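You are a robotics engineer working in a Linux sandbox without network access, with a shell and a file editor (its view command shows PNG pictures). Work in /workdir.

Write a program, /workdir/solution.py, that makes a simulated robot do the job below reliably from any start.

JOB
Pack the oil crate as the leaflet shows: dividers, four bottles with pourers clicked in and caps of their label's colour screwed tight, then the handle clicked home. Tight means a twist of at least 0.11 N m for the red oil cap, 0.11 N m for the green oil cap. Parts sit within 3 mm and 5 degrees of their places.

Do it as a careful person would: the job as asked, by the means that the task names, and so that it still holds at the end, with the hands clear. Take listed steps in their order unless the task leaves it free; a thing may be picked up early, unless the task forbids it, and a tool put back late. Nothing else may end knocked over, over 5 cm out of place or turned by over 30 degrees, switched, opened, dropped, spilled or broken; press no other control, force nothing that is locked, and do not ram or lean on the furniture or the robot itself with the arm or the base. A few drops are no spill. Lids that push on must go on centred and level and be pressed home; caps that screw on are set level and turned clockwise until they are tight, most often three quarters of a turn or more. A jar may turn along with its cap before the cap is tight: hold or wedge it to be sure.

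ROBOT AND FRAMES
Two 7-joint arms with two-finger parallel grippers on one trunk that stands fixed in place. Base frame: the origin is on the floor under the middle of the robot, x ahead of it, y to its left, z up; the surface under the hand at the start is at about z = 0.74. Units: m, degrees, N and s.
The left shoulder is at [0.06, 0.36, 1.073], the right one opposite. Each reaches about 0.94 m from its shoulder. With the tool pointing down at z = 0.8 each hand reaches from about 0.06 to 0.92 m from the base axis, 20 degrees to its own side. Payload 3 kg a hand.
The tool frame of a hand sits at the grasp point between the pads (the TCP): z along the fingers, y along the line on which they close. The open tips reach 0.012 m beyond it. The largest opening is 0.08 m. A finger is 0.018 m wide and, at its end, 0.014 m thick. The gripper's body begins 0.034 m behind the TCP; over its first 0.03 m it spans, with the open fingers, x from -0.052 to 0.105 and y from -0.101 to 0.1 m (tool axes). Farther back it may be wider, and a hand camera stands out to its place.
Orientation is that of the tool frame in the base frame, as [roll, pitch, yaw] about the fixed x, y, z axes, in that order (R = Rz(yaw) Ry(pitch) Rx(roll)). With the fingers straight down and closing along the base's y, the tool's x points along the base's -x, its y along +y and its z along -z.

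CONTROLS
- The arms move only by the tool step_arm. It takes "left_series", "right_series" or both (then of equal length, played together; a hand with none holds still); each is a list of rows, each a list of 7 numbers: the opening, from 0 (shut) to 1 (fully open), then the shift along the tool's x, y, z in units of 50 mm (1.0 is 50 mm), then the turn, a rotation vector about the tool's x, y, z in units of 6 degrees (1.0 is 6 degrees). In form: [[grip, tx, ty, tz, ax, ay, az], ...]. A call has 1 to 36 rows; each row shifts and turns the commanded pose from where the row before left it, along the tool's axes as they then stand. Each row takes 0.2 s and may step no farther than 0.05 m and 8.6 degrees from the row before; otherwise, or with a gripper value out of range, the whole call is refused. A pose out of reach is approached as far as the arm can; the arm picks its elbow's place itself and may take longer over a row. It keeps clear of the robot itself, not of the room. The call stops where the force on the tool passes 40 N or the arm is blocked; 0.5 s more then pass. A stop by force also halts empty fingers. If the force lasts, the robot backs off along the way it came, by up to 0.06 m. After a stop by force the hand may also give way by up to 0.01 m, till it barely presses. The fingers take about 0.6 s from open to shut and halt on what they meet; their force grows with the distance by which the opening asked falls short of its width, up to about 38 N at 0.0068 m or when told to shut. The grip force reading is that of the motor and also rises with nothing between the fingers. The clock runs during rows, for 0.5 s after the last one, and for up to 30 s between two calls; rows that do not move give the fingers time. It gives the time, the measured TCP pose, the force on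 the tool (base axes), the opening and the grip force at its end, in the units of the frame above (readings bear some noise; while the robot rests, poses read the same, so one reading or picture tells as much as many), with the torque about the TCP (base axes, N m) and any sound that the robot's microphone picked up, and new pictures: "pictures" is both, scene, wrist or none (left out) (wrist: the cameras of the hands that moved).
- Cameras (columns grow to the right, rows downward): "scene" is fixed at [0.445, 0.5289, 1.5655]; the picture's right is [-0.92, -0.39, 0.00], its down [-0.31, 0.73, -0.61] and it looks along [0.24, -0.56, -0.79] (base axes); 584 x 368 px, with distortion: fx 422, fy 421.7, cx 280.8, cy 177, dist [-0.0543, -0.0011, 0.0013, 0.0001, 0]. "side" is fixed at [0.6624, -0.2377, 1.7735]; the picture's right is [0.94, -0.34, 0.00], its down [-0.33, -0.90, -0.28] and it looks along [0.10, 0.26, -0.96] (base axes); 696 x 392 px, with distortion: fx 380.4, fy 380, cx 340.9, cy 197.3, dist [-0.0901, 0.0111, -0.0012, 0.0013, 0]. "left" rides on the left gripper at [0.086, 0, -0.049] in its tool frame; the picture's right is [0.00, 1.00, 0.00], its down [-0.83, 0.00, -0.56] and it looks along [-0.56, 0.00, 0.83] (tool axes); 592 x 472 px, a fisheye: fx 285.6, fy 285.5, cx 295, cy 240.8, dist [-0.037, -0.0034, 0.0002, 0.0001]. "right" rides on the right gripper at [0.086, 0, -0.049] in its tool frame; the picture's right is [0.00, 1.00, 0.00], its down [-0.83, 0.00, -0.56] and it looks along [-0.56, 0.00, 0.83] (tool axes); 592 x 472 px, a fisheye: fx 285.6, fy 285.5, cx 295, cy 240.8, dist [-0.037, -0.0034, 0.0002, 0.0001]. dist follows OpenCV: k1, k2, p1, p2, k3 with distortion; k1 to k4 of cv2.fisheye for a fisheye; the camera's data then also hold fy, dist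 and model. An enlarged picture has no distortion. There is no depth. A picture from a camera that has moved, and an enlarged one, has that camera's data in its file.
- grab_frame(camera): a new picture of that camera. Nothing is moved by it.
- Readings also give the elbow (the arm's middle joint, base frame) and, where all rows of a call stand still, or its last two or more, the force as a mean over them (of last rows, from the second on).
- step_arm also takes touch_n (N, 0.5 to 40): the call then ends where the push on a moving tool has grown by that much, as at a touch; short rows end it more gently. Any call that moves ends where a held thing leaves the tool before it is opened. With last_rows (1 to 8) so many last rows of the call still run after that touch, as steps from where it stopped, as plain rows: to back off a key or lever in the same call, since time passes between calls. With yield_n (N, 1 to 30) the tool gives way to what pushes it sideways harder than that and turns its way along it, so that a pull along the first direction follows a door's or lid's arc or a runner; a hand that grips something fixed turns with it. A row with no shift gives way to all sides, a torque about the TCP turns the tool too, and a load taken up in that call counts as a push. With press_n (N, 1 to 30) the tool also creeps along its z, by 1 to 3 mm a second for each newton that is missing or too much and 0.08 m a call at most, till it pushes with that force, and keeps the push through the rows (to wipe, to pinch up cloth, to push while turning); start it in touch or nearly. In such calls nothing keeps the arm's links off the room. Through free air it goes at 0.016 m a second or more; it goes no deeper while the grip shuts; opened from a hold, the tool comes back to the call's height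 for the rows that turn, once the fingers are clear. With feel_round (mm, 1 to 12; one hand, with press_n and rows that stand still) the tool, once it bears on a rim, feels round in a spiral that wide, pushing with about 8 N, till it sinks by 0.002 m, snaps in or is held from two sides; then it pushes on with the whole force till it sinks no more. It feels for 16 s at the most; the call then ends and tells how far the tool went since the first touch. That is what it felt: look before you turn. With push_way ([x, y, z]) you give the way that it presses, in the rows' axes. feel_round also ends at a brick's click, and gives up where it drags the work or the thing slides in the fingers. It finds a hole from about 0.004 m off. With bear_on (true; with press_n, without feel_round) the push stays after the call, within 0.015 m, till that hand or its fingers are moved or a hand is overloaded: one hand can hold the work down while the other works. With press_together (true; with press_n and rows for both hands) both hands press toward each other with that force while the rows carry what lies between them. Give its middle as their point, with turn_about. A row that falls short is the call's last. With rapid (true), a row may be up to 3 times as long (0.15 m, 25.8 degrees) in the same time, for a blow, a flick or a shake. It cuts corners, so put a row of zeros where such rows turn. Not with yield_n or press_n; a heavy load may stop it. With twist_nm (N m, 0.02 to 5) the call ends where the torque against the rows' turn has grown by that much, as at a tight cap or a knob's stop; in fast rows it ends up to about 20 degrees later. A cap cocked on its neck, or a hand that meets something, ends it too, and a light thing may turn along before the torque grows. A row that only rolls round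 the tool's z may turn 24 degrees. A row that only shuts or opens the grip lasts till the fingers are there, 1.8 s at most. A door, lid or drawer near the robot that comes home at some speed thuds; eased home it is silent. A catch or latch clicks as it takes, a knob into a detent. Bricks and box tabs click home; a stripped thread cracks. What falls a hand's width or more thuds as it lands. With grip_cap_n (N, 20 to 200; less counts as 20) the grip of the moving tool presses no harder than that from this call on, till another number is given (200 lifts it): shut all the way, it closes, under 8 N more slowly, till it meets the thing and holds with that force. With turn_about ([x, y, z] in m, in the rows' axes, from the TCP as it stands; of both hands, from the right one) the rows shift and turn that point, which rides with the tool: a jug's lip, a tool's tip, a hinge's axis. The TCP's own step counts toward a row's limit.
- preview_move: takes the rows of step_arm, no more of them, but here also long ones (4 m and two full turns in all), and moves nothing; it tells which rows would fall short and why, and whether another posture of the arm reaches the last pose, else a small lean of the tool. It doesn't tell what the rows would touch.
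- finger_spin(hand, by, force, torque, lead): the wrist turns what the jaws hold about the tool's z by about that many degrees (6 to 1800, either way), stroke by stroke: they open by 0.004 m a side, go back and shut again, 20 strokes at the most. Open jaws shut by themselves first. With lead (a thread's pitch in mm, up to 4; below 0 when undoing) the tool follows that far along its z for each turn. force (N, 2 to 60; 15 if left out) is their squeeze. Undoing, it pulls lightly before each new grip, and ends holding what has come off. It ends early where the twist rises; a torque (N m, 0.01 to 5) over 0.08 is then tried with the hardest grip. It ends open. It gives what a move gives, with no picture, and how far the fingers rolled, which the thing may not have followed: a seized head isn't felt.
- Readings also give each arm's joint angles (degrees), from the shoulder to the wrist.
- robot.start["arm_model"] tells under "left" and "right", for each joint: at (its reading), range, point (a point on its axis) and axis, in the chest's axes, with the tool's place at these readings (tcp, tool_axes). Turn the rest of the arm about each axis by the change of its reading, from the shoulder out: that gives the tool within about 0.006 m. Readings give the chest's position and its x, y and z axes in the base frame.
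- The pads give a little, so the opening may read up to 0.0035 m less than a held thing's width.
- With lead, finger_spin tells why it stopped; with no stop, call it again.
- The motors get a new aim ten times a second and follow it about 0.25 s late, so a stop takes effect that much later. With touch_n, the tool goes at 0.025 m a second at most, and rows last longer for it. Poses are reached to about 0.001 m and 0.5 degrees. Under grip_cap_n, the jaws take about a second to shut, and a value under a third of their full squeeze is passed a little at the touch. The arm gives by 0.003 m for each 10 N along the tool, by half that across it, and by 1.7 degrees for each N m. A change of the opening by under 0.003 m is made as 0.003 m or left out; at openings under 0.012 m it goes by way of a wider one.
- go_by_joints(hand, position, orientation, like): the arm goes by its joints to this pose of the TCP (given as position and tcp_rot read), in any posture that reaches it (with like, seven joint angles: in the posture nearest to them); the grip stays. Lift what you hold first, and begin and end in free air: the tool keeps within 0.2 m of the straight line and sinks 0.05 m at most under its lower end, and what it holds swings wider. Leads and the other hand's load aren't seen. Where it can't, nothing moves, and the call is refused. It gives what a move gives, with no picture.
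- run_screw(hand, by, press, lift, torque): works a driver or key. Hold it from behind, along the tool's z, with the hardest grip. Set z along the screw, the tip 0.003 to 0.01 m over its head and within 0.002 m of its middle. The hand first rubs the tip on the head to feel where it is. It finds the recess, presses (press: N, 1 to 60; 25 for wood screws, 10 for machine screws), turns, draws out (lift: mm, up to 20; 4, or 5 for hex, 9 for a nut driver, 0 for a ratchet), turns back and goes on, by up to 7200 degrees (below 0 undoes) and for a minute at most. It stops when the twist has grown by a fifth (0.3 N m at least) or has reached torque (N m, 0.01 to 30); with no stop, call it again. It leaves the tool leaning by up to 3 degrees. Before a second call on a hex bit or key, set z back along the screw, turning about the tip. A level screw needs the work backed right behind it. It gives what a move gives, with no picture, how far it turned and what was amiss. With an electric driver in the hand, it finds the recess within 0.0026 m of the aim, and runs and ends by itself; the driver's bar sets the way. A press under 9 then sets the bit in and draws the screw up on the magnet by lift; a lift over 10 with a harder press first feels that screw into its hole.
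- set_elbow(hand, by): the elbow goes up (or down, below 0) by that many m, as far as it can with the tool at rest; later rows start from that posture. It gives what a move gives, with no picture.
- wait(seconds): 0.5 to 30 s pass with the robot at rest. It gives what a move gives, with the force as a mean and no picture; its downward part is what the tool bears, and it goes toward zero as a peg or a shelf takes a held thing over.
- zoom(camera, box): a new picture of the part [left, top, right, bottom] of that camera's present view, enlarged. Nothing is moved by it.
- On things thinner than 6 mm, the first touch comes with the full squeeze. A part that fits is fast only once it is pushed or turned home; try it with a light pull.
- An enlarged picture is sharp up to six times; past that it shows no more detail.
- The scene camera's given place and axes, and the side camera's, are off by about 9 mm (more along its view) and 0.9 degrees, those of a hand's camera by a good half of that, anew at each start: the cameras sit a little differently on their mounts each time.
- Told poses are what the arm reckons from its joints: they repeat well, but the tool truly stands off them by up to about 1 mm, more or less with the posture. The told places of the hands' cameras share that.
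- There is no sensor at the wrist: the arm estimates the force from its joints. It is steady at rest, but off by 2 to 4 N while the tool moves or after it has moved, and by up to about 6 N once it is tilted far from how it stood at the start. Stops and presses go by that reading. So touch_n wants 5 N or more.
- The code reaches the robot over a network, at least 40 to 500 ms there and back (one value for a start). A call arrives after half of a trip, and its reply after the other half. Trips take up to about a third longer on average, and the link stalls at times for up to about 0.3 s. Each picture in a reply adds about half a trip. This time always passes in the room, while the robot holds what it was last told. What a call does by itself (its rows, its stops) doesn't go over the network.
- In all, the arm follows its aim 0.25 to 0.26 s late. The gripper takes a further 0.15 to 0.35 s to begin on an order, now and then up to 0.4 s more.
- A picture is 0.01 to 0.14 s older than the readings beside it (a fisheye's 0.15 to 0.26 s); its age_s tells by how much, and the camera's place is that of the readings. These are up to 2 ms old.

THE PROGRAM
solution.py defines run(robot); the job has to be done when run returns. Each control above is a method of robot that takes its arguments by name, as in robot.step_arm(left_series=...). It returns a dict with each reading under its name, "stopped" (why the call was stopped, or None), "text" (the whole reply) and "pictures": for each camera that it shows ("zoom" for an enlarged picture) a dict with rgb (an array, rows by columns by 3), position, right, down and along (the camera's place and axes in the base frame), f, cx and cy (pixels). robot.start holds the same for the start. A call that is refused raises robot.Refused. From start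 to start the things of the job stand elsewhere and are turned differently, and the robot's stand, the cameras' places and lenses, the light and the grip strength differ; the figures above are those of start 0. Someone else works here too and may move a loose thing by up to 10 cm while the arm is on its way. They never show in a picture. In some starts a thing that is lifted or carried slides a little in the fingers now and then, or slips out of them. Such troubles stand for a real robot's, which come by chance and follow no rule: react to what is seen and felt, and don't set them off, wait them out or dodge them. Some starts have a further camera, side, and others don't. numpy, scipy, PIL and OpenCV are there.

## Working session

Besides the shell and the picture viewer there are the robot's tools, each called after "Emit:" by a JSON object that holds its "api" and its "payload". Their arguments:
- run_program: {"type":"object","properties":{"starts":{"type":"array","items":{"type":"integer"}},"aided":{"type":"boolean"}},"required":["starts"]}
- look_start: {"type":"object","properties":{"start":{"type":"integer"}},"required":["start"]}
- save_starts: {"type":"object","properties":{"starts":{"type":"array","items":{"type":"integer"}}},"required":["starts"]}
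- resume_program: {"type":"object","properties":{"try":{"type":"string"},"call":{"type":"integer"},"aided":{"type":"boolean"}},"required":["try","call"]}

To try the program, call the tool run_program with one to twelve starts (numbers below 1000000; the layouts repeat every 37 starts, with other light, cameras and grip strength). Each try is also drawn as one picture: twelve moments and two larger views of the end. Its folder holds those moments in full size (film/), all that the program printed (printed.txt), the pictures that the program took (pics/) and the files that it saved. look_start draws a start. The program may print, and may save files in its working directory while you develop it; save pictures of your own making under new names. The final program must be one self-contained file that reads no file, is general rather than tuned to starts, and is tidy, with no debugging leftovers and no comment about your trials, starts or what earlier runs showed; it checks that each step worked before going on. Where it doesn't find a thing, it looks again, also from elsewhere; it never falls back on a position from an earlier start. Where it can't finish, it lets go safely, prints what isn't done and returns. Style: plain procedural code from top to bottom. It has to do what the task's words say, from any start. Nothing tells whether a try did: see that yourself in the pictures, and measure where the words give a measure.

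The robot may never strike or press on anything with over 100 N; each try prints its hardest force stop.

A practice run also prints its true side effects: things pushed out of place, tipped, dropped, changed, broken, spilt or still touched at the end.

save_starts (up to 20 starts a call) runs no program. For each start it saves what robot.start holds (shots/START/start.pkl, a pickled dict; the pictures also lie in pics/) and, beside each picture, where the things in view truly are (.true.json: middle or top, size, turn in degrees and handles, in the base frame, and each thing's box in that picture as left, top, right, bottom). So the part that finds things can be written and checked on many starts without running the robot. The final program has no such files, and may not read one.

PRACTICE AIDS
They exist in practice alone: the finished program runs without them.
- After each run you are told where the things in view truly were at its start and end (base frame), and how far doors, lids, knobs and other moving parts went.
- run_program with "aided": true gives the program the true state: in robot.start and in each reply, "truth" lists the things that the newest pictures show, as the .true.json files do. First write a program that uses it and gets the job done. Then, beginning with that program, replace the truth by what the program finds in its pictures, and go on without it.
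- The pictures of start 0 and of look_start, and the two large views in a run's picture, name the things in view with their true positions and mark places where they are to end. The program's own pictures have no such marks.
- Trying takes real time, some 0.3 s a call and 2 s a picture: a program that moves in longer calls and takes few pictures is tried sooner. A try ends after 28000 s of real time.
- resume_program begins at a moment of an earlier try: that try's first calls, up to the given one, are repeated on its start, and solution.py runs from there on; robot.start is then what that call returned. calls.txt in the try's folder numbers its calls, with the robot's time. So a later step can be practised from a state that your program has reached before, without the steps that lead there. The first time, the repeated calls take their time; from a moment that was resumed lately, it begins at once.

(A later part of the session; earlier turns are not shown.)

```bash
cd /workdir; cat src/a_geom.py src/b_view.py
```

```text
"""Packs the oil crate: dividers, bottles, pourers, caps, then the handle.

The hand cameras are calibrated on the fingers and the crate. Parts are found by
colour in several views and measured by fitting their edges, before each grip and
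again in the hand. Each step is checked by depth, force and sight. Units: m, degrees.
"""
from contextlib import suppress
from dataclasses import dataclass
from itertools import product
from types import SimpleNamespace

import cv2
import numpy as np
from scipy.spatial import cKDTree
from scipy.spatial.transform import Rotation

HANDS = ("left", "right")
SHOULDER = {"left": np.array([0.06, 0.36, 1.073]), "right": np.array([0.06, -0.36, 1.073])}
TABLE = 0.74
TRAY = TABLE + 0.005
UP = np.array([0.0, 0.0, 1.0])

# All that the program knows while it runs; run() fills it.
world = SimpleNamespace()


@dataclass(eq=False)
class Thing:
    kind: str
    pose: np.ndarray
    holder: str = None          # the hand that holds it
    grip: np.ndarray = None     # its pose in the axes of that hand's tool
    origin: np.ndarray = None   # its pose before it was last taken
    seat: object = None         # where it is packed


def amended(record, **changes):
    return SimpleNamespace(**{**vars(record), **changes})


# ---------------------------------------------------------------- poses

def vec(*values):
    return np.array(values, float)


def heading(yaw):
    return vec(np.cos(np.radians(yaw)), np.sin(np.radians(yaw)), 0)


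def bearing(v):
    return np.degrees(np.arctan2(v[1], v[0]))


def wrap(angle, period=360):
    return (angle + period / 2) % period - period / 2


def frame(place=(0, 0, 0), turn=(0, 0, 0)):
    """A 4 x 4 pose from a place and a rotation vector in degrees."""
    pose = np.eye(4)
    pose[:3, :3] = Rotation.from_rotvec(np.radians(turn)).as_matrix()
    pose[:3, 3] = place
    return pose


def frames(places, turns):
    poses = np.tile(np.eye(4), (len(places), 1, 1))
    poses[:, :3, :3], poses[:, :3, 3] = turns.as_matrix(), places
    return poses


def upright(x, y, z, yaw=0.0):
    return frame((x, y, z), (0, 0, yaw))


def inverse(pose):
    return np.linalg.inv(pose)


def apply(pose, points):
    return np.asarray(points) @ pose[:3, :3].T + pose[:3, 3]


def shifted(pose, by):
    return frame(by) @ pose


def turn_of(pose):
    return np.degrees(Rotation.from_matrix(pose[:3, :3]).as_rotvec())


def turn_between(first, second):
    """The shortest turn from one direction to another, as a rotation vector."""
    axis = np.cross(first, second)
    return axis / (np.linalg.norm(axis) + 1e-12) * np.degrees(np.arccos(np.clip(first @ second, -1, 1)))


def tilt_of(pose):
    return np.degrees(np.arccos(np.clip(pose[2, 2], -1, 1)))


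def slant_of(pose):
    return min(tilt_of(pose), 180 - tilt_of(pose))


def yaw_of(pose):
    return bearing(pose[:3, 0])


def apart(a, b):
    """Level distance between the places of two poses."""
    return np.linalg.norm(a[:2, 3] - b[:2, 3])


def grid(*axes):
    return np.stack(np.meshgrid(*axes, indexing="ij"), -1).reshape(-1, len(axes))


def span(half, step):
    count = round(half / step)
    return np.arange(-count, count + 1) * step


# ---------------------------------------------------------------- shapes of the parts

def prism(polygon, low, high, tint, pose=np.eye(4), smooth=False):
    """A convex solid: a polygon in mm, counter-clockwise, drawn out along z."""
    polygon, low, high = np.array(polygon) / 1000, low / 1000, high / 1000
    count = len(polygon)
    sides = np.roll(polygon, -1, axis=0) - polygon
    normals = np.c_[sides[:, 1], -sides[:, 0], np.zeros(count)]
    normals = np.vstack([normals / np.linalg.norm(normals, axis=1)[:, None], -UP, UP]) @ pose[:3, :3].T
    foot = apply(pose, np.c_[polygon, np.full(count, low)])
    top = apply(pose, np.c_[polygon, np.full(count, high)])
    edges = []
    for i in range(count):
        j = (i + 1) % count
        edges += [(foot[i], foot[j], normals[i], normals[-2], False),
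                  (top[i], top[j], normals[i], normals[-1], False),
                  (foot[j], top[j], normals[i], normals[j], smooth)]
    offsets = (normals * np.vstack([foot, foot[:1], top[:1]])).sum(1)
    return SimpleNamespace(normals=normals, offsets=offsets, edges=edges, tint=tint, corners=np.vstack([foot, top]))


def block(xs, ys, zs, tint=None, pose=np.eye(4)):
    (x0, x1), (y0, y1) = sorted(xs), sorted(ys)
    return prism([(x0, y0), (x1, y0), (x1, y1), (x0, y1)], *sorted(zs), tint, pose)


def drum(radius, low, high, tint, pose=np.eye(4)):
    return prism([radius * heading(a)[:2] for a in np.arange(0, 360, 15)], low, high, tint, pose, True)


def rounded(half, radius, low, high, tint):
    polygon = [(half - radius) * 2 ** 0.5 * heading(45 + k)[:2] + radius * heading(k + a)[:2]
               for k in (0, 90, 180, 270) for a in (0, 30, 60, 90)]
    return prism(polygon, low, high, tint, smooth=True)


def depth_in(solid, points):
    return (solid.offsets - points @ solid.normals.T).min(-1)


def shape(solids, step):
    """Samples the edges of some solids, and fills them with points; solids without a tint show no edge."""
    rows, tints = [], []
    for solid in solids:
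        for a, b, first, second, smooth in solid.edges if solid.tint else ():
            length = np.linalg.norm(b - a)
            count = max(1, round(length / step), min(4, int(length / 0.0012)) * (len(solid.edges) < 20))
            points = a + ((np.arange(count) + 0.5) / count)[:, None] * (b - a)
            for other in solids:
                if other is not solid and other.tint:
                    points = points[depth_in(other, points) < -1e-5]
            rows += [np.r_[point, (b - a) / length, first, second, smooth] for point in points]
            tints += [solid.tint] * len(points)
    rows = np.array(rows)
    corners = np.vstack([solid.corners for solid in solids])
    low, high = corners.min(0), corners.max(0)
    cloud = grid(*[np.linspace(a + 1e-4, b - 1e-4, int((b - a) / 0.009) + 2) for a, b in zip(low, high)])
    cloud = cloud[np.any([depth_in(solid, cloud) > 0 for solid in solids], axis=0)]
    return SimpleNamespace(solids=solids, points=rows[:, :3], tangents=rows[:, 3:6],
                           faces=(rows[:, 6:9], rows[:, 9:12]), smooth=rows[:, 12] > 0,
                           tints=np.array(tints), main_tint=max(sorted(set(tints) - {"any"}), key=tints.count),
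                           low=low, high=high, middle=(low + high) / 2,
                           hull=block(*1000 * np.array([low, high]).T), cloud=np.vstack([cloud, corners]))


def crate_shape():
    """The sockets lie on its x axis."""
    solids = [block((-52, 52), (-52, 52), (0, 8))]
    for k in range(4):
        side = upright(0, 0, 0, 90 * k)
        solids += [block((51.2, 60), (3.1, 60), (0, 66), "pine", side),
                   block((51.2, 60), (-51.2, -3.1), (0, 66), "pine", side),
                   block((54.9, 60), (-3.1, 3.1), (0, 66), "pine", side)]
        if k % 2 == 0:
            solids += [block((67, 70.5), (-14.3, 14.3), (31, 60), "brass", side),
                       block((60, 67), (10.3, 14.3), (31, 60), "brass", side),
                       block((60, 67), (-14.3, -10.3), (31, 60), "brass", side)]
    return shape(solids, 0.005)


def divider_shape():
    """The slot opens toward its z axis."""
    half = [(3, 0), (54, 0), (54, 56), (5, 56), (3, 54)]
    halves = [prism(half, -2.5, 2.5, "pine", upright(0, 0, 0, yaw) @ frame(turn=(90, 0, 0))) for yaw in (0, 180)]
    return shape(halves + [block((-3, 3), (-2.5, 2.5), (0, 28), "pine")], 0.005)


def bottle_shape(colour):
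    """The white labels face along its y axis."""
    labels = [block((-17, 17), (side * 22, side * 23.3), (40.5, 70.5), "any") for side in (1, -1)]
    return shape([rounded(22.5, 8, 0, 98, None), drum(15, 98, 112, None), drum(12.4, 112, 128, "glass"),
                  drum(8, 128.02, 128.04, "any"), rounded(23, 8, 28, 80, colour)] + labels, 0.004)


def cap_shape(colour):
    """Its glossy ends mirror the room; the mouth tells the lower one."""
    return shape([drum(12.25, -0.04, -0.02, "any"), drum(16, 0, 0.5, "any"), drum(16, 0.5, 29, colour),
                  drum(15.4, 29, 30, "any")], 0.004)


def handle_shape():
    bar = frame((0, 0, 0.15), (0, 90, 0))
    return shape([block((60.5, 66), (-9, 9), (0, 160), "walnut"), block((-66, -60.5), (-9, 9), (0, 160), "walnut"),
                  drum(6.5, -60.5, 60.5, "walnut", bar)], 0.005)


SHAPES = {
    "crate": crate_shape(),
    "divider": divider_shape(),
    "red bottle": bottle_shape("red"),
    "green bottle": bottle_shape("green"),
    "pourer": shape([drum(6.2, 0, 1.5, None), drum(7.7, 1.5, 9, "white"), drum(11.4, 9, 12, "white"),
                     drum(6.6, 12, 23, "white"), drum(3, 23.02, 23.04, "any")], 0.003),
    "red cap": cap_shape("red"),
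    "green cap": cap_shape("green"),
    "handle": handle_shape(),
}


# ---------------------------------------------------------------- pictures

NOMINAL_MOUNT = frame((0.086, 0, -0.049), (0, -34.2, 0)) @ frame(turn=(0, 0, 90))

# Straight edges of one finger in the tool's axes, from its pad's face, in mm.
FINGER_EDGES = np.array([
    [9.16, 9.4, 6.41, 9.29, 9.35, -2.83], [5.43, 8.07, -6.46, -4.68, 8.04, -6.53],
    [-8.2, 6.41, -6.3, -8.2, 1.87, -6.2], [8.55, 11.28, 9.56, 8.55, 2.15, 9.56],
    [9.19, 14.31, 6.6, 9.3, 14.3, -1.83], [9.84, 16.43, -8.41, 10.83, 22.9, -19.71],
    [11.02, 25.12, -25.31, 11.1, 25.09, -31.1], [-8.18, 9.37, -9.53, -9.32, 14.47, -17.98]]) / 1000
PALM_EDGE = np.array([[14.8, -60, -35.1, 14.8, 60, -35.1]]) / 1000


def make_view(hand, picture, place, width):
    """A picture as logarithmic brightness and two hues, with the pose of the tool that took it."""
    axes = np.column_stack([picture["right"], picture["down"], picture["along"]])
    tool = frame(place)
    tool[:3, :3] = Rotation.from_matrix(axes @ NOMINAL_MOUNT[:3, :3].T).as_matrix()
    mix = np.array([[0.33, 1, 0], [0.45, -1, 1], [0.22, 0, -1]], np.float32)
    image = cv2.GaussianBlur(np.log(picture["rgb"].astype(np.float32) + 20) @ mix, (0, 0), 0.8)
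    return SimpleNamespace(hand=hand, image=image, tool=tool, width=width, maps={},
                           focal=vec(picture["f"], picture.get("fy", picture["f"])),
                           middle=vec(picture["cx"], picture["cy"]),
                           lens=picture["dist"] if picture.get("model") == "fisheye" else None)


def camera_of(view):
    return view.tool @ world.mount[view.hand]


def pixels(view, points):
    """Where points given in the camera's axes show in its picture."""
    if view.lens is None:
        scale = 1 / np.maximum(points[..., 2], 1e-4)
    else:
        radius = np.hypot(points[..., 0], points[..., 1]) + 1e-9
        angle = np.arctan2(radius, points[..., 2])
        scale = angle * np.polyval([*view.lens[3::-1], 1], angle * angle) / radius
    return view.middle + view.focal * points[..., :2] * scale[..., None]


def project(view, points):
    return pixels(view, apply(inverse(camera_of(view)), points))


def in_picture(view, spots):
    rows, columns = view.image.shape[:2]
    inside = (spots.min(-1) > 5) & (spots[..., 0] < columns - 6) & (spots[..., 1] < rows - 6)
    return inside if view.lens is None else inside & (np.linalg.norm(spots - view.middle, axis=-1) < 282)


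def sample(image, spots):
    rows = spots.reshape(len(spots), -1, 2).astype(np.float32, copy=False)
    values = cv2.remap(image, rows, None, cv2.INTER_LINEAR, borderMode=cv2.BORDER_REPLICATE)
    return values.reshape(spots.shape[:-1] + image.shape[2:])


def hidden(eye, points, solids):
    """Which points lie behind one of the solids, seen from the eye."""
    rays = points - eye
    reach = 1 - 0.0006 / np.linalg.norm(rays, axis=1)
    behind = np.zeros(len(points), bool)
    for solid in solids:
        room, speed = solid.offsets - 5e-5 - solid.normals @ eye, rays @ solid.normals.T
        steps = room / np.where(abs(speed) < 1e-12, 1e-12, speed)
        enter = np.where(speed <= -1e-12, steps, 0).max(1)
        behind |= enter < np.minimum(np.where(speed > -1e-12, steps, 1).min(1), reach)
    return behind


def hand_solids(width):
    half = 500 * width
    solids = [block((-34, 22), (-105, 105), (-130, -33))]
    for side in (1, -1):
        solids += [block((-10, 10), (side * half, side * (half + 16)), (-8, 11)),
                   block((-12, 12), (side * (half + 7), side * (half + 27)), (-34, -8))]
    return solids


def behind_hand(view, points):
    return hidden(world.mount[view.hand][:3, 3], apply(inverse(view.tool), points), hand_solids(view.width))
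```

```bash
cd /workdir; cat src/c_fit.py
```

```text
def ramp(values, zero, one):
    return np.clip((values - zero) / (one - zero), 0, 1)


def band(values, rise_from, rise_to, fall_from, fall_to):
    return ramp(values, rise_from, rise_to) * ramp(values, fall_to, fall_from)


def tint_map(view, tint):
    """How much each pixel looks like a material, judged against the wood of the table."""
    if tint not in view.maps:
        light, red, yellow = np.moveaxis(view.image - world.wood[view.hand], 2, 0)
        pale = band(red, -0.3, -0.22, -0.1, -0.05) * ramp(yellow, -0.07, -0.13)
        if tint == "red":
            likeness = ramp(red, 0.2, 0.4) * ramp(yellow - 0.3 * red, -0.14, -0.24)
        elif tint == "green":
            likeness = ramp(red, -0.2, -0.36)
        elif tint == "white":
            likeness = pale * (0.6 + 0.4 * ramp(light, -0.5, -0.2))
        elif tint == "pine":
            likeness = band(red, 0.035, 0.075, 0.3, 0.38) * band(yellow, -0.04, 0.02, 0.26, 0.34)
        elif tint == "walnut":
            dark = ramp(light, 0.0, -0.2)
            likeness = ramp(red + 0.4 * yellow, 0.03, 0.08) * ramp(red, 0.42, 0.32) * dark * ramp(yellow, 0.34, 0.26)
        elif tint == "brass":
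            likeness = ramp(yellow - red, 0.05, 0.16) * ramp(red, -0.2, -0.12)
        elif tint == "glass":
            likeness = band(red, -0.26, -0.18, -0.06, -0.02) * ramp(yellow, -0.1, -0.04) * ramp(light, -0.9, -0.6)
        elif tint == "table":
            likeness = ramp(abs(red), 0.1, 0.06) * ramp(abs(yellow - 0.01), 0.12, 0.07) * ramp(light, -0.6, -0.4)
        elif tint == "tray":
            likeness = ramp(light, -0.2, -0.35) * ramp(yellow, -0.08, -0.14)
        elif tint == "bright":
            likeness = light + 2 * yellow
        else:
            likeness = np.ones_like(light)
        view.maps[tint] = likeness.astype(np.float32)
    return view.maps[tint]


# ---------------------------------------------------------------- fitting edges

def pose_in(thing, view):
    """Where a thing was when the picture was taken: a held one rides with its tool."""
    return view.tool @ thing.grip if thing.holder == view.hand else thing.pose


def in_sight(view, points, apart_from):
    """Which points are in the picture and behind neither the hand nor a known thing."""
    eye = camera_of(view)[:3, 3]
    seen = in_picture(view, project(view, points)) & ~behind_hand(view, points)
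    for other in world.things:
        if other is not apart_from and seen.any():
            back = inverse(pose_in(other, view))
            own_eye, own_points = apply(back, eye), apply(back, points)
            near = seen & hidden(own_eye, own_points, [SHAPES[other.kind].hull])
            if near.any():
                seen[near] = ~hidden(own_eye, own_points[near], SHAPES[other.kind].solids)
    return seen


def outline(view, thing, pose, limit=400):
    """Samples of the edges that the thing would show at this pose, in its own axes."""
    model = SHAPES[thing.kind]
    eye = apply(inverse(pose), camera_of(view)[:3, 3])
    first, second = [((eye - model.points) * face).sum(1) > 0 for face in model.faces]
    keep = np.flatnonzero(np.where(model.smooth, first != second, first | second))
    keep = keep[~hidden(eye, model.points[keep], model.solids)]
    keep = keep[in_sight(view, apply(pose, model.points[keep]), thing)]
    keep = keep[np.unique(np.linspace(0, len(keep) - 1, min(limit, len(keep))).astype(int))]
    return SimpleNamespace(view=view, points=model.points[keep], tangents=model.tangents[keep], tints=model.tints[keep],
                           inward=-(model.faces[0] + model.faces[1])[keep], crease=(first & second)[keep])


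def trace(edges, pose):
    """Pixel places of edge samples at a pose in the camera's axes, and their normals toward the inside."""
    spots = pixels(edges.view, apply(pose, edges.points))
    along = pixels(edges.view, apply(pose, edges.points + 1e-4 * edges.tangents)) - spots
    inward = pixels(edges.view, apply(pose, edges.points + 1e-4 * edges.inward)) - spots
    normals = along[:, ::-1] * [1, -1] / (np.linalg.norm(along, axis=1)[:, None] + 1e-12)
    return spots, normals * np.where((normals * inward).sum(1) < 0, -1, 1)[:, None]


def tint_at(edges, spots):
    likeness = np.zeros(spots.shape[:-1], np.float32)
    for tint in set(edges.tints):
        likeness[edges.tints == tint] = sample(tint_map(edges.view, tint), spots[edges.tints == tint])
    return likeness


def contrast(edges, spots, normals, gap):
    """The step across each sample, and how well the colours on its two sides suit the thing."""
    image = edges.view.image
    spots, near, far = [values.astype(np.float32) for values in (spots, gap * normals, np.maximum(gap, 2.5) * normals)]
    step = np.sqrt((sample(image, spots + near) - sample(image, spots - near)) ** 2 @ np.ones(3, np.float32))
    inner, outer = tint_at(edges, spots + far), tint_at(edges, spots - far)
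    either = edges.crease[:, None] | (edges.tints == "any")[:, None]
    return step, 0.15 + 0.85 * np.where(either, np.maximum(inner, outer), inner * (1 - 0.4 * outer))


def slopes(all_edges, poses, values, free):
    """How the samples' pixels move with each of the free values."""
    moved = []
    for nudged in [values] + [values + 1e-5 * np.eye(len(values))[k] for k in free]:
        moved.append(np.vstack([pixels(edges.view, apply(pose, edges.points))
                                for edges, pose in zip(all_edges, poses(nudged))]))
    rates = (np.stack(moved[1:], -1) - moved[0][..., None]) / 1e-5
    return np.split(rates, np.cumsum([len(edges.points) for edges in all_edges])[:-1])


def search(all_edges, poses, values, ranges):
    """Tries a grid of values within the ranges and returns those under which the edges show best."""
    free = np.flatnonzero(ranges)
    count = {1: 20, 2: 12, 3: 7, 4: 4}[len(free)]
    tries = grid(*[span(ranges[k], ranges[k] / count) for k in free])
    score = np.zeros(len(tries))
    for edges, pose, rates in zip(all_edges, poses(values), slopes(all_edges, poses, values, free)):
        spots, normals = trace(edges, pose)
        stride = np.linalg.norm(np.einsum("nik,ni->nk", rates, normals) * ranges[free] / count, axis=1)
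        gap = np.clip(0.7 * stride, 1.3, 8)[:, None, None]
        step, suits = contrast(edges, spots[:, None] + tries @ rates.swapaxes(1, 2), normals[:, None], gap)
        score += ramp(stride, 0, 0.3 * stride.max() + 1e-9) @ (step / (step + 0.15) * suits)
    best = values.copy()
    best[free] += tries[np.argmax(score * (1 - 0.03 * ((tries / ranges[free]) ** 2).sum(1)))]
    return best


def nearest_edge(edges, pose, window):
    """Offset in pixels to the likeliest edge across each sample, and a weight for it."""
    spots, normals = trace(edges, pose)
    offsets = span(2 * window + 1, 0.5)
    line = spots[:, None] + normals[:, None] * offsets[:, None]
    sideways = normals[:, None, ::-1] * [1, -1]
    step, suits = np.mean([contrast(edges, line + k * sideways, normals[:, None], 1.0) for k in (-1.2, 0, 1.2)], axis=0)
    peak = (step >= np.roll(step, -1, 1)) & (step > np.roll(step, 1, 1))
    peak[:, [0, -1]] = False
    merit = peak * suits * step / (step + 0.15) * np.exp(-0.5 * (offsets / window) ** 2)
    best = np.clip(merit.argmax(1), 1, len(offsets) - 2)
    rows = np.arange(len(best))
    before, top, after = step[rows, best - 1], step[rows, best], step[rows, best + 1]
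    offset = offsets[best] + peak[rows, best] * 0.25 * (before - after) / np.minimum(before - 2 * top + after, -1e-6)
    return offset, peak[rows, best] * suits[rows, best] * ramp(top, 0.025, 0.1), normals


def settle(all_edges, poses, values, spreads, windows):
    """Robust least squares on the edges; returns the values and the share of the samples that agree."""
    free = np.flatnonzero(spreads)
    values, start = values.copy(), values[free]
    for window in windows:
        found = [nearest_edge(edges, pose, window) for edges, pose in zip(all_edges, poses(values))]
        offset, weight, normals = [np.concatenate(part) for part in zip(*found)]
        rates = np.einsum("nik,ni->nk", np.vstack(slopes(all_edges, poses, values, free)), normals)
        stiffness, change = 1 / spreads[free] ** 2, np.zeros(len(free))
        for scale in (1, 0.6, 0.4):
            weighted = rates.T * weight / (1 + ((offset - rates @ change) / (window * scale)) ** 2) ** 2
            pull = weighted @ offset + stiffness * (start - values[free])
            change = np.linalg.solve(weighted @ rates + np.diag(stiffness), pull)
        values[free] += change
    return values, np.mean(weight * ramp(abs(offset - rates @ change), 2.0, 1.0))


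def fit_pose(thing, views, ranges, spreads, pivot=None):
    """Fits a thing to its edges. Ranges and spreads are shifts and turns in the pivot's axes.

    Returns the pose (of a held thing: in the tool's axes), how well it fits, and how many samples told.
    """
    pose = thing.grip if thing.holder else thing.pose
    pivot = frame(apply(pose, SHAPES[thing.kind].middle)) if pivot is None else pivot
    bases = [pose_in(thing, view) @ inverse(pose) for view in views]
    ranges, spreads = np.array(ranges, float), np.array(spreads, float)
    quality = count = 0
    for scale in (1, 0.25, 0):
        if scale and not ranges.any():
            continue
        limit = 40 + 120 // len(views) if scale else 400
        seen = [(outline(view, thing, base @ pose, limit), inverse(camera_of(view)) @ base)
                for view, base in zip(views, bases)]
        seen = [(edges, lens) for edges, lens in seen if len(edges.points) > 5]
        if not seen:
            return pose, 0, 0

        def moved(values):
            return pivot @ frame(values[:3], values[3:]) @ inverse(pivot) @ pose

        def poses(values):
            changed = moved(values)
            return [lens @ changed for _, lens in seen]

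        all_edges = [edges for edges, _ in seen]
        if scale:
            values = search(all_edges, poses, np.zeros(6), ranges * scale)
        else:
            values, quality = settle(all_edges, poses, np.zeros(6), spreads, (3, 2, 1.5))
            count = sum(len(edges.points) for edges in all_edges)
        pose = moved(values)
    return pose, quality, count


def finger_edges(view, with_palm):
    half = vec(0, view.width / 2, 0, 0, view.width / 2, 0)
    lines = [(FINGER_EDGES + half) * [1, side, 1, 1, side, 1] for side in (1, -1)] + [PALM_EDGE] * (2 * with_palm)
    starts, ends = np.vstack(lines)[:, :3], np.vstack(lines)[:, 3:]
    points = np.vstack([starts + part * (ends - starts) for part in np.linspace(0, 1, 6)])
    tangents = np.tile((ends - starts) / np.linalg.norm(ends - starts, axis=1)[:, None], (6, 1))
    seen = in_picture(view, pixels(view, apply(inverse(world.mount[view.hand]), points)))
    return SimpleNamespace(view=view, points=points[seen], tangents=tangents[seen], inward=tangents[seen],
                           tints=np.full(seen.sum(), "any"), crease=np.ones(seen.sum(), bool))


def remounted(hand, values):
    """The camera's mount after a shift, and a turn about the grasp point."""
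    return frame(values[:3], values[3:6]) @ world.mount[hand]


def calibrate_on_fingers(hand, views):
    for ranges in (vec(0.018, 0.014, 0.024, 0, 0, 0), vec(0.004, 0.004, 0.004, 0, 0, 0), None):
        all_edges = [finger_edges(view, True) for view in views]

        def poses(values):
            return [inverse(remounted(hand, values))] * len(views)

        if ranges is None:
            spreads = vec(0.01, 0.01, 0.01, 0.6, 0.6, 0.6)
            values, _ = settle(all_edges, poses, np.zeros(6), spreads, (3, 2, 1.5, 1.2, 1.2))
        else:
            values = search(all_edges, poses, np.zeros(6), ranges)
        world.mount[hand] = remounted(hand, values)


def calibrate_on_crate(hand, views):
    """Trims the mount so that the fingers still fit and all views agree on one place of the crate."""
    crate = world.crate
    on_fingers = [finger_edges(view, False) for view in views]
    on_crate = [edges for edges in (outline(view, crate, crate.pose) for view in views) if len(edges.points) > 30]

    def poses(values):
        back = inverse(remounted(hand, values))
        pose = crate.pose @ frame(values[6:9], (0, 0, values[9]))
        return [back] * len(on_fingers) + [back @ inverse(edges.view.tool) @ pose for edges in on_crate]

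    spreads = vec(0.001, 0.001, 0.001, 0.4, 0.4, 0.4, 0.002, 0.002, 0.001, 1)
    values, _ = settle(on_fingers + on_crate, poses, np.zeros(10), spreads, (2.5, 2, 1.5, 1.2, 1.2))
    world.mount[hand] = remounted(hand, values)


def measure_wood(hand, views):
    """The colour that this hand's camera gives the table."""
    points = grid(np.arange(0.58, 0.9, 0.01), np.arange(-0.5, 0.45, 0.01), [TABLE])
    colours = np.vstack([sample(view.image, project(view, points))[in_sight(view, points, None)] for view in views])
    light, red, yellow = colours.T
    wooden = (light > np.percentile(light, 40)) & (yellow > 0.12) & (yellow < 0.5) & (abs(red - 0.15) < 0.17)
    world.wood[hand] = np.median(colours[wooden], axis=0)
```

```bash
cd /workdir; cat src/d_find.py src/e_table.py
```

```text
# ---------------------------------------------------------------- finding things

CELL = 0.002
AREA = ((0.38, 1.08), (-0.78, 0.62))

# For each kind, the usual ways for it to rest: its turn, the period of its yaw, and telling cuts (height, tint).
RESTS = {
    "crate": [((0, 0, 0), 180, [(0.057, "pine"), (0.05, "brass")])],
    "red bottle": [((0, 0, 0), 180, [(0.124, "glass"), (0.045, "red")])],
    "green bottle": [((0, 0, 0), 180, [(0.124, "glass"), (0.045, "green")])],
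    "handle": [((0, 0, 0), 180, [(0.15, "walnut"), (0.11, "walnut"), (0.06, "walnut")])],
    "divider": [((roll, 0, 0), 180, [(0.052, "pine"), (0.035, "pine")]) for roll in (0, 180)],
    "red cap": [((0, 0, 0), 0, [(0.026, "red")]), ((0, 90, 0), 360, [(0.016, "red")])],
    "green cap": [((0, 0, 0), 0, [(0.026, "green")]), ((0, 90, 0), 360, [(0.016, "green")])],
    "pourer": [((0, 0, 0), 0, [(0.0105, "white")]), ((0, 112, 0), 360, [(0.0105, "white")]),
               ((0, 64, 0), 360, [(0.0105, "white")])],
}
COUNTS = {"crate": 1, "red bottle": 2, "green bottle": 2, "handle": 1, "divider": 2,
          "red cap": 2, "green cap": 2, "pourer": 4}

# The quality of a fit from which on a thing counts as still there, as newly found, and as needing no better fit.
FAIR_FIT = {"crate": 0.45, "bottle": 0.33, "handle": 0.35, "divider": 0.38, "cap": 0.38, "pourer": 0.4}
GOOD_FIT = {"crate": 0.45, "bottle": 0.35, "handle": 0.4, "divider": 0.5, "cap": 0.55, "pourer": 0.55}
CLEAR_FIT = {"crate": 0.72, "bottle": 0.45, "handle": 0.55, "divider": 0.65, "cap": 0.7, "pourer": 0.7}


def family(thing):
    return thing.kind.split()[-1]


def middle_of(thing):
    return apply(thing.pose, SHAPES[thing.kind].middle)


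def cloud_of(thing):
    return apply(thing.pose, SHAPES[thing.kind].cloud)


def resting(kind, turn):
    """The pose of a kind that rests on z = 0 with this turn, its middle over the origin."""
    pose = frame(turn=turn)
    middle = apply(pose, SHAPES[kind].middle)
    return shifted(pose, (-middle[0], -middle[1], -apply(pose, SHAPES[kind].cloud)[:, 2].min()))


def cells_of(area):
    xs, ys = [np.arange(low, high, CELL) for low, high in area]
    return grid(xs, ys, [0.0]).reshape(len(xs), len(ys), 3)


def layer(views, cells, tint, height):
    """The mean likeness to a tint over the views in a level cut through the room, and the weight of those views."""
    total, weights = np.zeros(cells.shape[:2], np.float32), np.zeros(cells.shape[:2], np.float32)
    coarse = cells[::4, ::4] + height * UP

    def spread_out(values):
        to_fine = np.array([[0.25, 0, 0], [0, 0.25, 0]])
        return cv2.warpAffine(values.astype(np.float32), to_fine, total.shape[::-1],
                              flags=cv2.INTER_LINEAR | cv2.WARP_INVERSE_MAP, borderMode=cv2.BORDER_REPLICATE)

    for view in views:
        rays = apply(inverse(view.tool), coarse) - world.mount[view.hand][:3, 3]
        spots = project(view, coarse)
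        clear = in_picture(view, spots) & (rays[..., 2] > -0.85 * rays[..., 0])
        weight = spread_out(clear / (1 + (np.linalg.norm(rays, axis=-1) / 0.4) ** 4))
        total += weight * cv2.remap(tint_map(view, tint), spread_out(spots), None, cv2.INTER_LINEAR)
        weights += weight
    return total / (weights + 0.1), weights


def stencil(kind, pose, height, tint):
    """A kernel that favours the tint in a cut through the thing, and disfavours it round about."""
    model = SHAPES[kind]
    reach = span(np.linalg.norm(model.high - model.low) / 2 + 0.016, CELL)
    points = apply(inverse(pose), grid(reach, reach, [height]))
    inside, solid = np.zeros(len(points), bool), np.zeros(len(points), bool)
    for part in model.solids:
        within = depth_in(part, points) > 0
        solid |= within
        inside |= within & (part.tint == tint)
    inside, solid = [mask.reshape(len(reach), -1).astype(np.uint8) for mask in (inside, solid)]
    if kind == "crate":
        solid = cv2.morphologyEx(solid, cv2.MORPH_CLOSE, np.ones((55, 55), np.uint8), borderValue=0)
    distance = cv2.distanceTransform(1 - solid, cv2.DIST_L2, 3) * CELL
    around = (distance > 0.005) & (distance < 0.014)
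    return (inside / inside.sum() - 0.8 * around / around.sum()).astype(np.float32)


def guesses(kind, views, area, limit):
    """Likely poses of a kind, grouped by place, best first."""
    cells = cells_of(area)
    maps = []
    for turn, period, cuts in RESTS[kind]:
        rest = resting(kind, turn)
        layers = [(layer(views, cells, tint, TABLE + 0.003 + height)[0], stencil(kind, rest, height, tint))
                  for height, tint in cuts]
        yaws = np.arange(0, period, 6 if kind in ("crate", "divider", "handle") else 20) if period else [0]
        best, best_yaw = np.full(cells.shape[:2], -1.0), np.zeros(cells.shape[:2])
        for yaw in yaws:
            score = 0
            for likeness, kernel in layers:
                spin = cv2.getRotationMatrix2D(((len(kernel) - 1) / 2,) * 2, float(yaw), 1)
                match = cv2.filter2D(likeness, -1, cv2.warpAffine(kernel, spin, kernel.shape))
                score = score + np.log(np.maximum(match, 0) + 0.05)
            score = np.exp(score / len(layers)) - 0.05
            best_yaw[score > best] = yaw
            best = np.maximum(best, score)
        maps.append((rest, best, best_yaw))
    behind_trays = cells[..., 0] > max((tray[0, 3] + TRAY_HALF[0] + 0.01 for tray in world.trays), default=np.inf)
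    for _ in range(limit):
        overall = np.max([best for _, best, _ in maps], axis=0)
        top = np.unravel_index((overall * np.where(behind_trays, 0.3, 1)).argmax(), overall.shape)
        if overall[top] < 0.08:
            return
        near = np.linalg.norm(cells - cells[top], axis=2) < (0.03 if kind in ("crate", "handle", "divider") else 0.016)
        poses = []
        for rest, best, best_yaw in maps:
            peak = np.unravel_index((best * near).argmax(), near.shape)
            if best[peak] > 0.6 * overall[top]:
                poses.append(upright(*cells[peak][:2], level_at(cells[peak]), best_yaw[peak]) @ rest)
            best[near] = 0
        yield poses


def is_round(thing):
    return family(thing) in ("cap", "pourer")


def nearest_views(thing, views, count):
    points = cloud_of(thing)[::7]
    merit = [in_sight(view, points, thing).mean() * view.focal[0]
             / np.linalg.norm(camera_of(view)[:3, 3] - middle_of(thing)) for view in views]
    return [views[k] for k in np.argsort(merit)[::-1][:count] if merit[k] > 0.3 * max(merit)]


def fit_resting(thing, views, shift, turn, rise=0.002):
    """Fits a thing that rests on a level surface; returns its pose and the quality of the fit."""
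    slant = slant_of(thing.pose)
    turn = 0 if is_round(thing) and slant < 10 else turn
    sway = 6 if thing.kind == "divider" and slant < 20 and not thing.seat else 0
    pivot = upright(*middle_of(thing) - (0.022 * UP if sway else 0), yaw_of(thing.pose))
    ranges, spreads = (shift, shift, 0, sway * (len(views) < 3), 0, turn), (0.005, 0.005, rise, sway / 3, 0, turn)
    pose, quality, count = fit_pose(thing, views, ranges, spreads, pivot)
    return pose, quality * min(1, count / 30)


def is_inside_another(thing):
    core = middle_of(thing) + 0.5 * (cloud_of(thing) - middle_of(thing))
    return any((depth_in(SHAPES[other.kind].hull, apply(inverse(other.pose), core)) > 0).mean() > 0.25
               for other in world.things)


def turned_in_place(kind, pose, turn):
    """The pose after a turn about the thing's middle, in its own axes."""
    return pose @ frame(SHAPES[kind].middle, turn) @ frame(-SHAPES[kind].middle)


def look_alikes(kind, pose):
    """The poses that a guess can't tell from its own."""
    if "bottle" in kind:
        turns = [(0, 0, 45), (0, 0, 90), (0, 0, 135)]
    elif slant_of(pose) > 20:
        turns = [180 * pose[2, :3]]
    else:
        turns = [(180, 0, 0)] * (kind.split()[-1] in ("cap", "pourer"))
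    return [pose] + [turned_in_place(kind, pose, turn) for turn in turns]


def judge(kind, poses, views):
    """Fits each guess at one place, and returns the best as a thing with the quality of its fit."""
    best, best_quality = None, -1
    for pose in poses:
        thing = Thing(kind, pose)
        if is_inside_another(thing):
            continue
        turn = 8 if kind in ("crate", "divider", "handle") else 25
        thing.pose, quality = fit_resting(thing, nearest_views(thing, views, 4), 0.008, turn)
        quality += 0.04 * (tilt_of(pose) < 10 and is_round(thing))
        if quality > best_quality and not is_inside_another(thing):
            best, best_quality = thing, quality
    return best, best_quality


def resting_fits(views, kind, area, hints):
    """Things of a kind that rest in a usual way, or as hinted, each with the quality of its fit."""
    for pose in hints:
        yield judge(kind, [pose], views)
    for poses in guesses(kind, views, area, 2 * missing_count(kind) + 5):
        yield judge(kind, [alike for pose in poses for alike in look_alikes(kind, pose)], views)


def unexplained(view, tints):
    """A copy of the view in which the known things speak neither for these tints nor much against them."""
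    maps = {tint: tint_map(view, tint).copy() for tint in tints}
    for thing in world.things:
        for solid in SHAPES[thing.kind].solids:
            spots = project(view, apply(pose_in(thing, view), solid.corners))
            for likeness in maps.values():
                cv2.fillConvexPoly(likeness, cv2.convexHull(spots.astype(np.int32)), 0.25)
    return amended(view, maps=maps)


def likely_places(views, model, area, limit):
    """Places above the table where a patch of the model's main tint stands out, best first."""
    cells, heights = cells_of(area), TABLE + np.arange(0.005, 0.13, 0.01)
    patch = (min(12, int(model.high[2] / 2 / CELL)),) * 2
    layers = [layer(views, cells, model.main_tint, height)[0] for height in heights]
    merit = np.array([cv2.blur(cut, patch) - 0.8 * cv2.blur(cut, (6 * patch[0],) * 2) for cut in layers])
    for _ in range(limit):
        level, *top = np.unravel_index(merit.argmax(), merit.shape)
        yield cells[tuple(top)] + heights[level] * UP
        merit[:, np.linalg.norm(cells - cells[tuple(top)], axis=2) < 0.06] = -1


def silhouette_scores(model, views, poses, gap):
    """For many poses at once: how well the tints show just inside the model's contours, and not just outside."""
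    pick = np.flatnonzero(model.tints != "any")[::len(model.points) // (150 if model.smooth.any() else 60)]
    points, faces = model.points[pick], [face[pick] for face in model.faces]
    outward = gap * sum(faces) / np.linalg.norm(sum(faces), axis=1)[:, None]
    sides = [np.c_[points + side * outward, np.ones(len(points))].astype(np.float32) for side in (-1, 1)]
    scores = []
    for view in views:
        seen = (inverse(camera_of(view)) @ poses)[:, :3].astype(np.float32)
        eyes = -np.einsum("nij,ni->nj", seen[:, :, :3], seen[:, :, 3])
        first, second = [eyes @ face.T > (points * face).sum(1) for face in faces]
        for tint, likeness in view.maps.items():
            rows, columns = np.nonzero((first != second) & (model.tints[pick] == tint))
            spots = [pixels(view, (side @ seen.swapaxes(1, 2))[rows, columns])[:, ::-1] for side in sides]
            last = np.array(likeness.shape) - 1
            inner, outer = [likeness[tuple(np.rint(spot).astype(int).clip(0, last).T)] for spot in spots]
            total = np.bincount(rows, inner * (1 - 0.8 * outer), len(poses))
            scores.append(total / (np.bincount(rows, minlength=len(poses)) + 1))
    lowest = (poses[:, 2, :3] @ model.cloud[::5].T).min(1) + poses[:, 2, 3]
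    return np.mean(scores, axis=0) * ramp(lowest - TABLE, -0.02, -0.003)


def breed_pose(model, views, place):
    """The best pose of a model at a place and its score, bred from random ones by ever smaller changes."""
    dice, count, brood = np.random.default_rng(0), 6000, 20
    points = model.points[model.tints == model.main_tint]
    anchors = points.mean(0) + 0.8 * dice.random((count, 1)) ** 2 * (dice.choice(points, count) - points.mean(0))
    turns = Rotation.from_quat(dice.normal(size=(count, 4)))
    poses = frames(dice.normal(place, 0.008, (count, 3)) - turns.apply(anchors), turns)
    scores = silhouette_scores(model, views, poses, 0.007)
    for kept, spread in zip((200, 120, 80, 60, 40, 30, 20, 20), np.geomspace(1, 0.2, 8)):
        poses = np.repeat(poses[np.argsort(-scores)[:kept]], brood, axis=0)
        changes = spread * dice.normal(size=(len(poses), 6))
        changes[::brood] = 0
        nudges = frames(model.middle + 0.006 * changes[:, :3], Rotation.from_rotvec(0.2 * changes[:, 3:]))
        poses = poses @ nudges @ frame(-model.middle)
        scores = silhouette_scores(model, views, poses, 0.002 + 0.005 * spread)
        best = scores.reshape(kept, brood).argmax(1) + brood * np.arange(kept)
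        poses, scores = poses[best], scores[best]
    return poses[scores.argmax()], scores.max()


def fit_freely(thing, views):
    """Fits a thing that may lie or lean in any way; returns the quality of the fit, less a handicap."""
    spin = 0 if is_round(thing) else 1
    for ranges in ((0.005, 0.005, 0.005, 0, 0, 0), (0, 0, 0, 8, 8, 12 * spin), (0,) * 6):
        pivot = thing.pose @ frame(SHAPES[thing.kind].middle)
        thing.pose, quality, count = fit_pose(thing, views, ranges, (0.005, 0.005, 0.005, 5, 5, 5 * spin), pivot)
    return quality * min(1, count / 30) - 0.06


def is_supported(thing):
    """Tells whether a thing lies on the table or on a known thing, and not in the air."""
    points = cloud_of(thing)
    others = cKDTree(np.vstack([cloud_of(other) for other in world.things]))
    return points[:, 2].min() < TABLE + 0.022 or others.query(points)[0].min() < 0.008


def fallen_fits(views, kind, area):
    """Things of a kind that lie or lean in any way, each with the quality of its fit."""
    model = SHAPES[kind]
    masked = [unexplained(view, set(model.tints) - {"any"}) for view in views]
    bred = [breed_pose(model, nearest_views(Thing(kind, frame(place - model.middle)), masked, 5) or masked, place)
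            for place in likely_places(masked, model, area, 8)]
    for pose, _ in sorted(bred, key=lambda both: -both[1])[:3]:
        for alike in look_alikes(kind, pose) if "bottle" in kind else (pose, turned_in_place(kind, pose, (180, 0, 0))):
            thing = Thing(kind, alike)
            yield thing, fit_freely(thing, nearest_views(thing, views, 5)) * is_supported(thing)


def area_around(place, reach):
    return [(middle - reach, middle + reach) for middle in place[:2]]


def missing_count(kind):
    return COUNTS[kind] - sum(thing.kind == kind for thing in world.things)


def accept(fits, least):
    for thing, quality in sorted(fits, key=lambda fit: -fit[1]):
        if thing and quality > least[family(thing)] and missing_count(thing.kind) and not is_inside_another(thing):
            world.things.append(thing)


def find_missing(views, kind, area=AREA, hints=()):
    """Looks in the views for the things of a kind that aren't known; adds and returns those found.

    A big part that fits a usual rest only fairly may in truth have fallen, so the better fit decides.
    """
    known, fits = len(world.things), []
    for fit in resting_fits(views, kind, area, hints) if missing_count(kind) else ():
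        fits.append(fit)
        accept([fit], CLEAR_FIT)
        if not missing_count(kind):
            break
    if kind.split()[-1] in ("cap", "pourer"):
        accept(fits, GOOD_FIT)
    if missing_count(kind) and kind != "crate":
        fits += fallen_fits(views, kind, area)
    accept(fits, GOOD_FIT)
    return world.things[known:]


# ---------------------------------------------------------------- the table and its trays

TRAY_HALF = vec(0.15, 0.125)

# Half sizes and heights of the stands in which some parts come.
STANDS = {"divider": ((0.04, 0.012), 0.017), "handle": ((0.076, 0.018), 0.03)}


def find_trays(views, cells):
    dark = layer(views, cells, "tray", TABLE + 0.008)[0]
    reach = span(0.23, CELL)
    points = grid(reach, reach, [0.0])
    yaws, scores = np.arange(-15, 16, 1.5), []
    for yaw in yaws:
        outside = (abs(apply(upright(0, 0, 0, -yaw), points)[:, :2]) - TRAY_HALF).max(1).reshape(len(reach), -1)
        kernel = (-np.sign(outside) * (abs(outside) < 0.02)).astype(np.float32)
        scores.append(cv2.filter2D(dark, -1, kernel / kernel.clip(0).sum(), borderType=cv2.BORDER_CONSTANT))
    scores, trays = np.array(scores), []
    for _ in range(2):
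        turn, *place = np.unravel_index(scores.argmax(), scores.shape)
        if scores.max() < 0.3:
            break
        trays.append(upright(*cells[tuple(place)][:2], TABLE, yaws[turn]))
        scores[:, np.linalg.norm(cells - cells[tuple(place)], axis=2) < 0.24] = 0
    return trays


def off_tray(points):
    """Level distance from the nearest tray's outline; below zero on a tray."""
    distances = [(abs(apply(inverse(tray), points)[..., :2]) - TRAY_HALF).max(-1) for tray in world.trays]
    return np.min(distances + [np.ones(points.shape[:-1])], axis=0)


def level_at(points):
    return np.where(off_tray(points) < 0, TRAY, TABLE)[()]


def room_at(points):
    """How far the level surface goes on around each point."""
    return sample(world.room, (points[..., 1::-1] - (AREA[1][0], AREA[0][0])) / CELL)


def map_table(views):
    """Maps where there is level room, and what stands in the hands' way besides the parts."""
    cells = cells_of(AREA)
    outside = off_tray(cells)
    xs, ys = cells[..., 0], cells[..., 1]
    across = (ys[0] > ys[outside < 0].min() - 0.14) & (ys[0] < ys[outside < 0].max() + 0.14)
    wood = layer(views, cells, "table", TABLE)[0]
    profile = np.median((wood + layer(views, cells, "bright", TABLE)[0])[:, across], axis=1)
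    before_trays = abs(xs[2:-2, 0] - xs[outside < 0].min() + 0.08) < 0.075
    front = xs[2:-2, 0][np.argmax((profile[4:] - profile[:-4]) * before_trays)]

    parts = np.vstack([cloud_of(thing) for thing in world.things])
    near_part = cKDTree(parts[:, :2]).query(cells[..., :2], distance_upper_bound=0.03)[0] < 0.03
    strange = ((wood < 0.3) & (outside > 0.006) & ~near_part & (xs > front)).astype(np.uint8)
    strange = cv2.blur(strange.astype(np.float32), (21, 21)) > 0.5
    heights = np.minimum(0.01 + 1.2 * CELL * np.cumsum(strange, axis=0), 0.22) * strange
    heights[(outside > -0.012) & (outside < 0.002)] = 0.012
    for pose, half, height in world.stands:
        heights[(abs(apply(inverse(pose), cells)[..., :2]) < half).all(-1)] = height

    level = (heights == 0) & (xs > front) & (xs < xs[outside < 0].max()) & across
    world.room = cv2.distanceTransform(np.pad(level, 1).astype(np.uint8), cv2.DIST_L2, 5)[1:-1, 1:-1] * CELL
    world.fixtures = (cells + (TABLE + heights)[..., None] * UP)[::4, ::4][heights[::4, ::4] > 0]
```

```bash
cd /workdir; cat src/f_arm.py
```

```text
# ---------------------------------------------------------------- moving the arms

HOME = {"left": (0.45, 0.45, 1.08), "right": (0.45, -0.45, 1.08)}
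USUAL_POSTURE = [0, -25, 0, 144, 0, 62, 0]
SIDE = {"left": 1, "right": -1}
OTHER = {"left": "right", "right": "left"}
FINGERS_DOWN = frame(turn=(0, 180, 0))
FULL_OPENING = 0.08


class Trouble(Exception):
    """A step went wrong; a fresh look at the table may show how to go on."""


def tool_of(hand):
    pose = frame(world.reading[hand + "_position"])
    pose[:3, :3] = Rotation.from_euler("xyz", world.reading[hand + "_tcp_rot"], degrees=True).as_matrix()
    return pose


def width_of(hand):
    return world.reading[hand + "_gripper_width"]


def held_by(hand):
    return next((thing for thing in world.things if thing.holder == hand), None)


def ended_early(reply):
    return reply["stopped"] or "out of reach" in reply["text"]


def call(control, **arguments):
    """Uses one of the robot's controls, keeps its readings, and notices when a held thing is gone."""
    reply = getattr(world.robot, control)(**arguments)
    world.reading.update(reply)
    for hand in HANDS:
        moved = hand + "_series" in arguments or arguments.get("hand") == hand
        if moved and (ended_early(reply) or "press_n" in arguments or control != "step_arm"):
            world.aim[hand] = tool_of(hand)
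    for hand in HANDS:
        thing = held_by(hand)
        if thing:
            relocate(thing, tool_of(hand) @ thing.grip)
            if width_of(hand) < 0.5 * world.held_width[hand]:
                thing.holder = None
                if thing is not world.crate:
                    forget(thing)
                raise Trouble(f"the {thing.kind} slipped out of the {hand} hand")
    return reply


def tool_pose(place, yaw, lean=(0, 0, 0)):
    """At yaw 0 the fingers close along y with the camera toward the robot; lean is a level rotation vector."""
    return frame(place, lean) @ upright(0, 0, 0, yaw) @ FINGERS_DOWN


def middle_yaw(hand, place):
    """The yaw at which the wrist's last joint is in the middle of its range."""
    return bearing(place - SHOULDER[hand]) - 45 * SIDE[hand]


def angles_of(hand, pose):
    lean, middle = turn_between(-UP, pose[:3, 2]), middle_yaw(hand, pose[:3, 3])
    return middle + wrap(yaw_of(frame(turn=-lean) @ pose @ FINGERS_DOWN) - middle), lean


def spare_reach(hand, pose):
    """How much farther from the shoulder the wrist could be."""
    along = pose[:3, 2]
    flange = pose[:3, 3] - 0.207 * along - SHOULDER[hand]
    return 0.719 - np.hypot(flange @ along, np.linalg.norm(np.cross(flange, along)) - 0.088)


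def from_shoulders(places):
    """Level distances from the left shoulder and from the right."""
    return np.array([np.linalg.norm(places[..., :2] - SHOULDER[hand][:2], axis=-1) for hand in HANDS])


def steps_between(hand, start, goal, stride):
    (yaw, lean), (last_yaw, last_lean) = angles_of(hand, start), angles_of(hand, goal)
    way = goal[:3, 3] - start[:3, 3]
    count = int(max(np.linalg.norm(way) / stride, (abs(last_yaw - yaw) + np.linalg.norm(last_lean - lean)) / 8)) + 1
    return [tool_pose(start[:3, 3] + part * way, yaw + part * (last_yaw - yaw), lean + part * (last_lean - lean))
            for part in np.arange(1, count + 1) / count]


def still(hand, count):
    return [[world.opening[hand] / FULL_OPENING, 0, 0, 0, 0, 0, 0]] * count


def turning(hand, step, count):
    """Rows that each roll the tool by so many degrees, clockwise as it looks along its fingers."""
    return [[world.opening[hand] / FULL_OPENING, 0, 0, 0, 0, 0, step / 6]] * count


def rows_along(hand, poses):
    steps = [inverse(last) @ pose for last, pose in zip([world.aim[hand]] + poses, poses)]
    return [[float(value) for value in (world.opening[hand] / FULL_OPENING, *step[:3, 3] / 0.05, *turn_of(step) / 6)]
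            for step in steps]


def poses_through(hand, goals, stride):
    """Steps that lead from the present aim through the poses, with a pause at each corner."""
    poses = []
    for goal in goals:
        poses += poses[-1:] + steps_between(hand, poses[-1] if poses else world.aim[hand], goal, stride)
    return poses


def rows_through(hand, goals, stride=0.04):
    return rows_along(hand, poses_through(hand, goals, stride))


def play(series, pictures="none", **options):
    """Plays rows for one hand or both; returns the last reply."""
    count = max(map(len, series.values()))
    for first in range(0, count, 36):
        parts = {hand: (rows + still(hand, count))[:count][first:first + 36] for hand, rows in series.items()}
        for hand, rows in parts.items():
            for row in np.array(rows):
                world.aim[hand] = world.aim[hand] @ frame(0.05 * row[1:4], 6 * row[4:])
        reply = call("step_arm", **{hand + "_series": rows for hand, rows in parts.items()}, **options,
                     pictures=pictures if first + 36 >= count else "none")
        if reply["stopped"] and not options:
            raise Trouble(f"the arm was stopped: {reply['stopped']}")
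        if ended_early(reply):
            break
    return reply


def is_at(hand, goal, place_within, turn_within):
    miss = inverse(tool_of(hand)) @ goal
    return abs(miss[:3, 3]).max() < place_within and abs(turn_of(miss)).max() < turn_within


def move(hand, *goals, stride=0.04, pictures="none"):
    """Moves through the poses and makes sure that the last one is reached.

    Rows are relative, so the aim kept here is drawn halfway toward the reading each time, lest it drift.
    """
    for attempt in range(3):
        reply = play({hand: rows_through(hand, goals, stride) + still(hand, 2 * (pictures != "none"))}, pictures)
        if not goals or is_at(hand, goals[-1], 0.0025, 1.2):
            drift = inverse(world.aim[hand]) @ tool_of(hand)
            world.aim[hand] = world.aim[hand] @ frame(drift[:3, 3] / 2, turn_of(drift) / 2)
            return reply
        world.aim[hand] = tool_of(hand)
        goals = route_down(hand, goals[-1])[attempt:]
    raise Trouble(f"the {hand} arm doesn't reach its aim")


def move_exactly(hand, goal):
    for _ in range(4):
        move(hand, goal)
        if is_at(hand, goal, 0.0006, 0.35):
            break


def can_reach(hand, *goals):
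    poses = poses_through(hand, goals, 0.04)
    rows = rows_along(hand, poses[::-(len(poses) // 36 + 1)][::-1])
    return "short" not in world.robot.preview_move(**{hand + "_series": rows})["text"]


def feel(hand, by, force):
    """Moves slowly till something is touched; tells whether it was."""
    return bool(play({hand: rows_through(hand, [shifted(world.aim[hand], by)], 0.004)}, touch_n=force)["stopped"])


def lift(hand, height):
    play({hand: rows_through(hand, [shifted(world.aim[hand], height * UP)], 0.02)})


def is_held_up(hand):
    return tool_of(hand)[2, 3] - world.aim[hand][2, 3] > 0.0016


def wiggle(hand):
    """Slides the tool round in a small level spiral and back to its middle."""
    spiral = [shifted(world.aim[hand], 0.000125 * k * heading(40 * k)) for k in (*range(4, 25), 12, 0)]
    play({hand: rows_along(hand, spiral)})


def set_opening(hand, opening):
    world.opening[hand] = min(opening, FULL_OPENING)
    play({hand: still(hand, 1)})


def view_from(hand, picture):
    return make_view(hand, picture, world.reading[hand + "_position"], width_of(hand))


def look(hand, *goals):
    """Moves through the poses, if any, and takes a picture at rest."""
    return view_from(hand, move(hand, *goals, pictures="wrist")["pictures"][hand])


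def enlarge(view, points):
    """A new, enlarged picture of these points from where the view was taken."""
    spots, size = project(view, points), vec(*view.image.shape[1::-1])
    half = np.clip(np.ptp(spots, axis=0).max() / 2 + 12, 140, 200)
    middle = np.clip((spots.min(0) + spots.max(0)) / 2, half, size - half)
    box = [int(value) for value in (*(middle - half), *(middle + half))]
    return view_from(view.hand, call("zoom", camera=view.hand, box=box)["pictures"]["zoom"])
```

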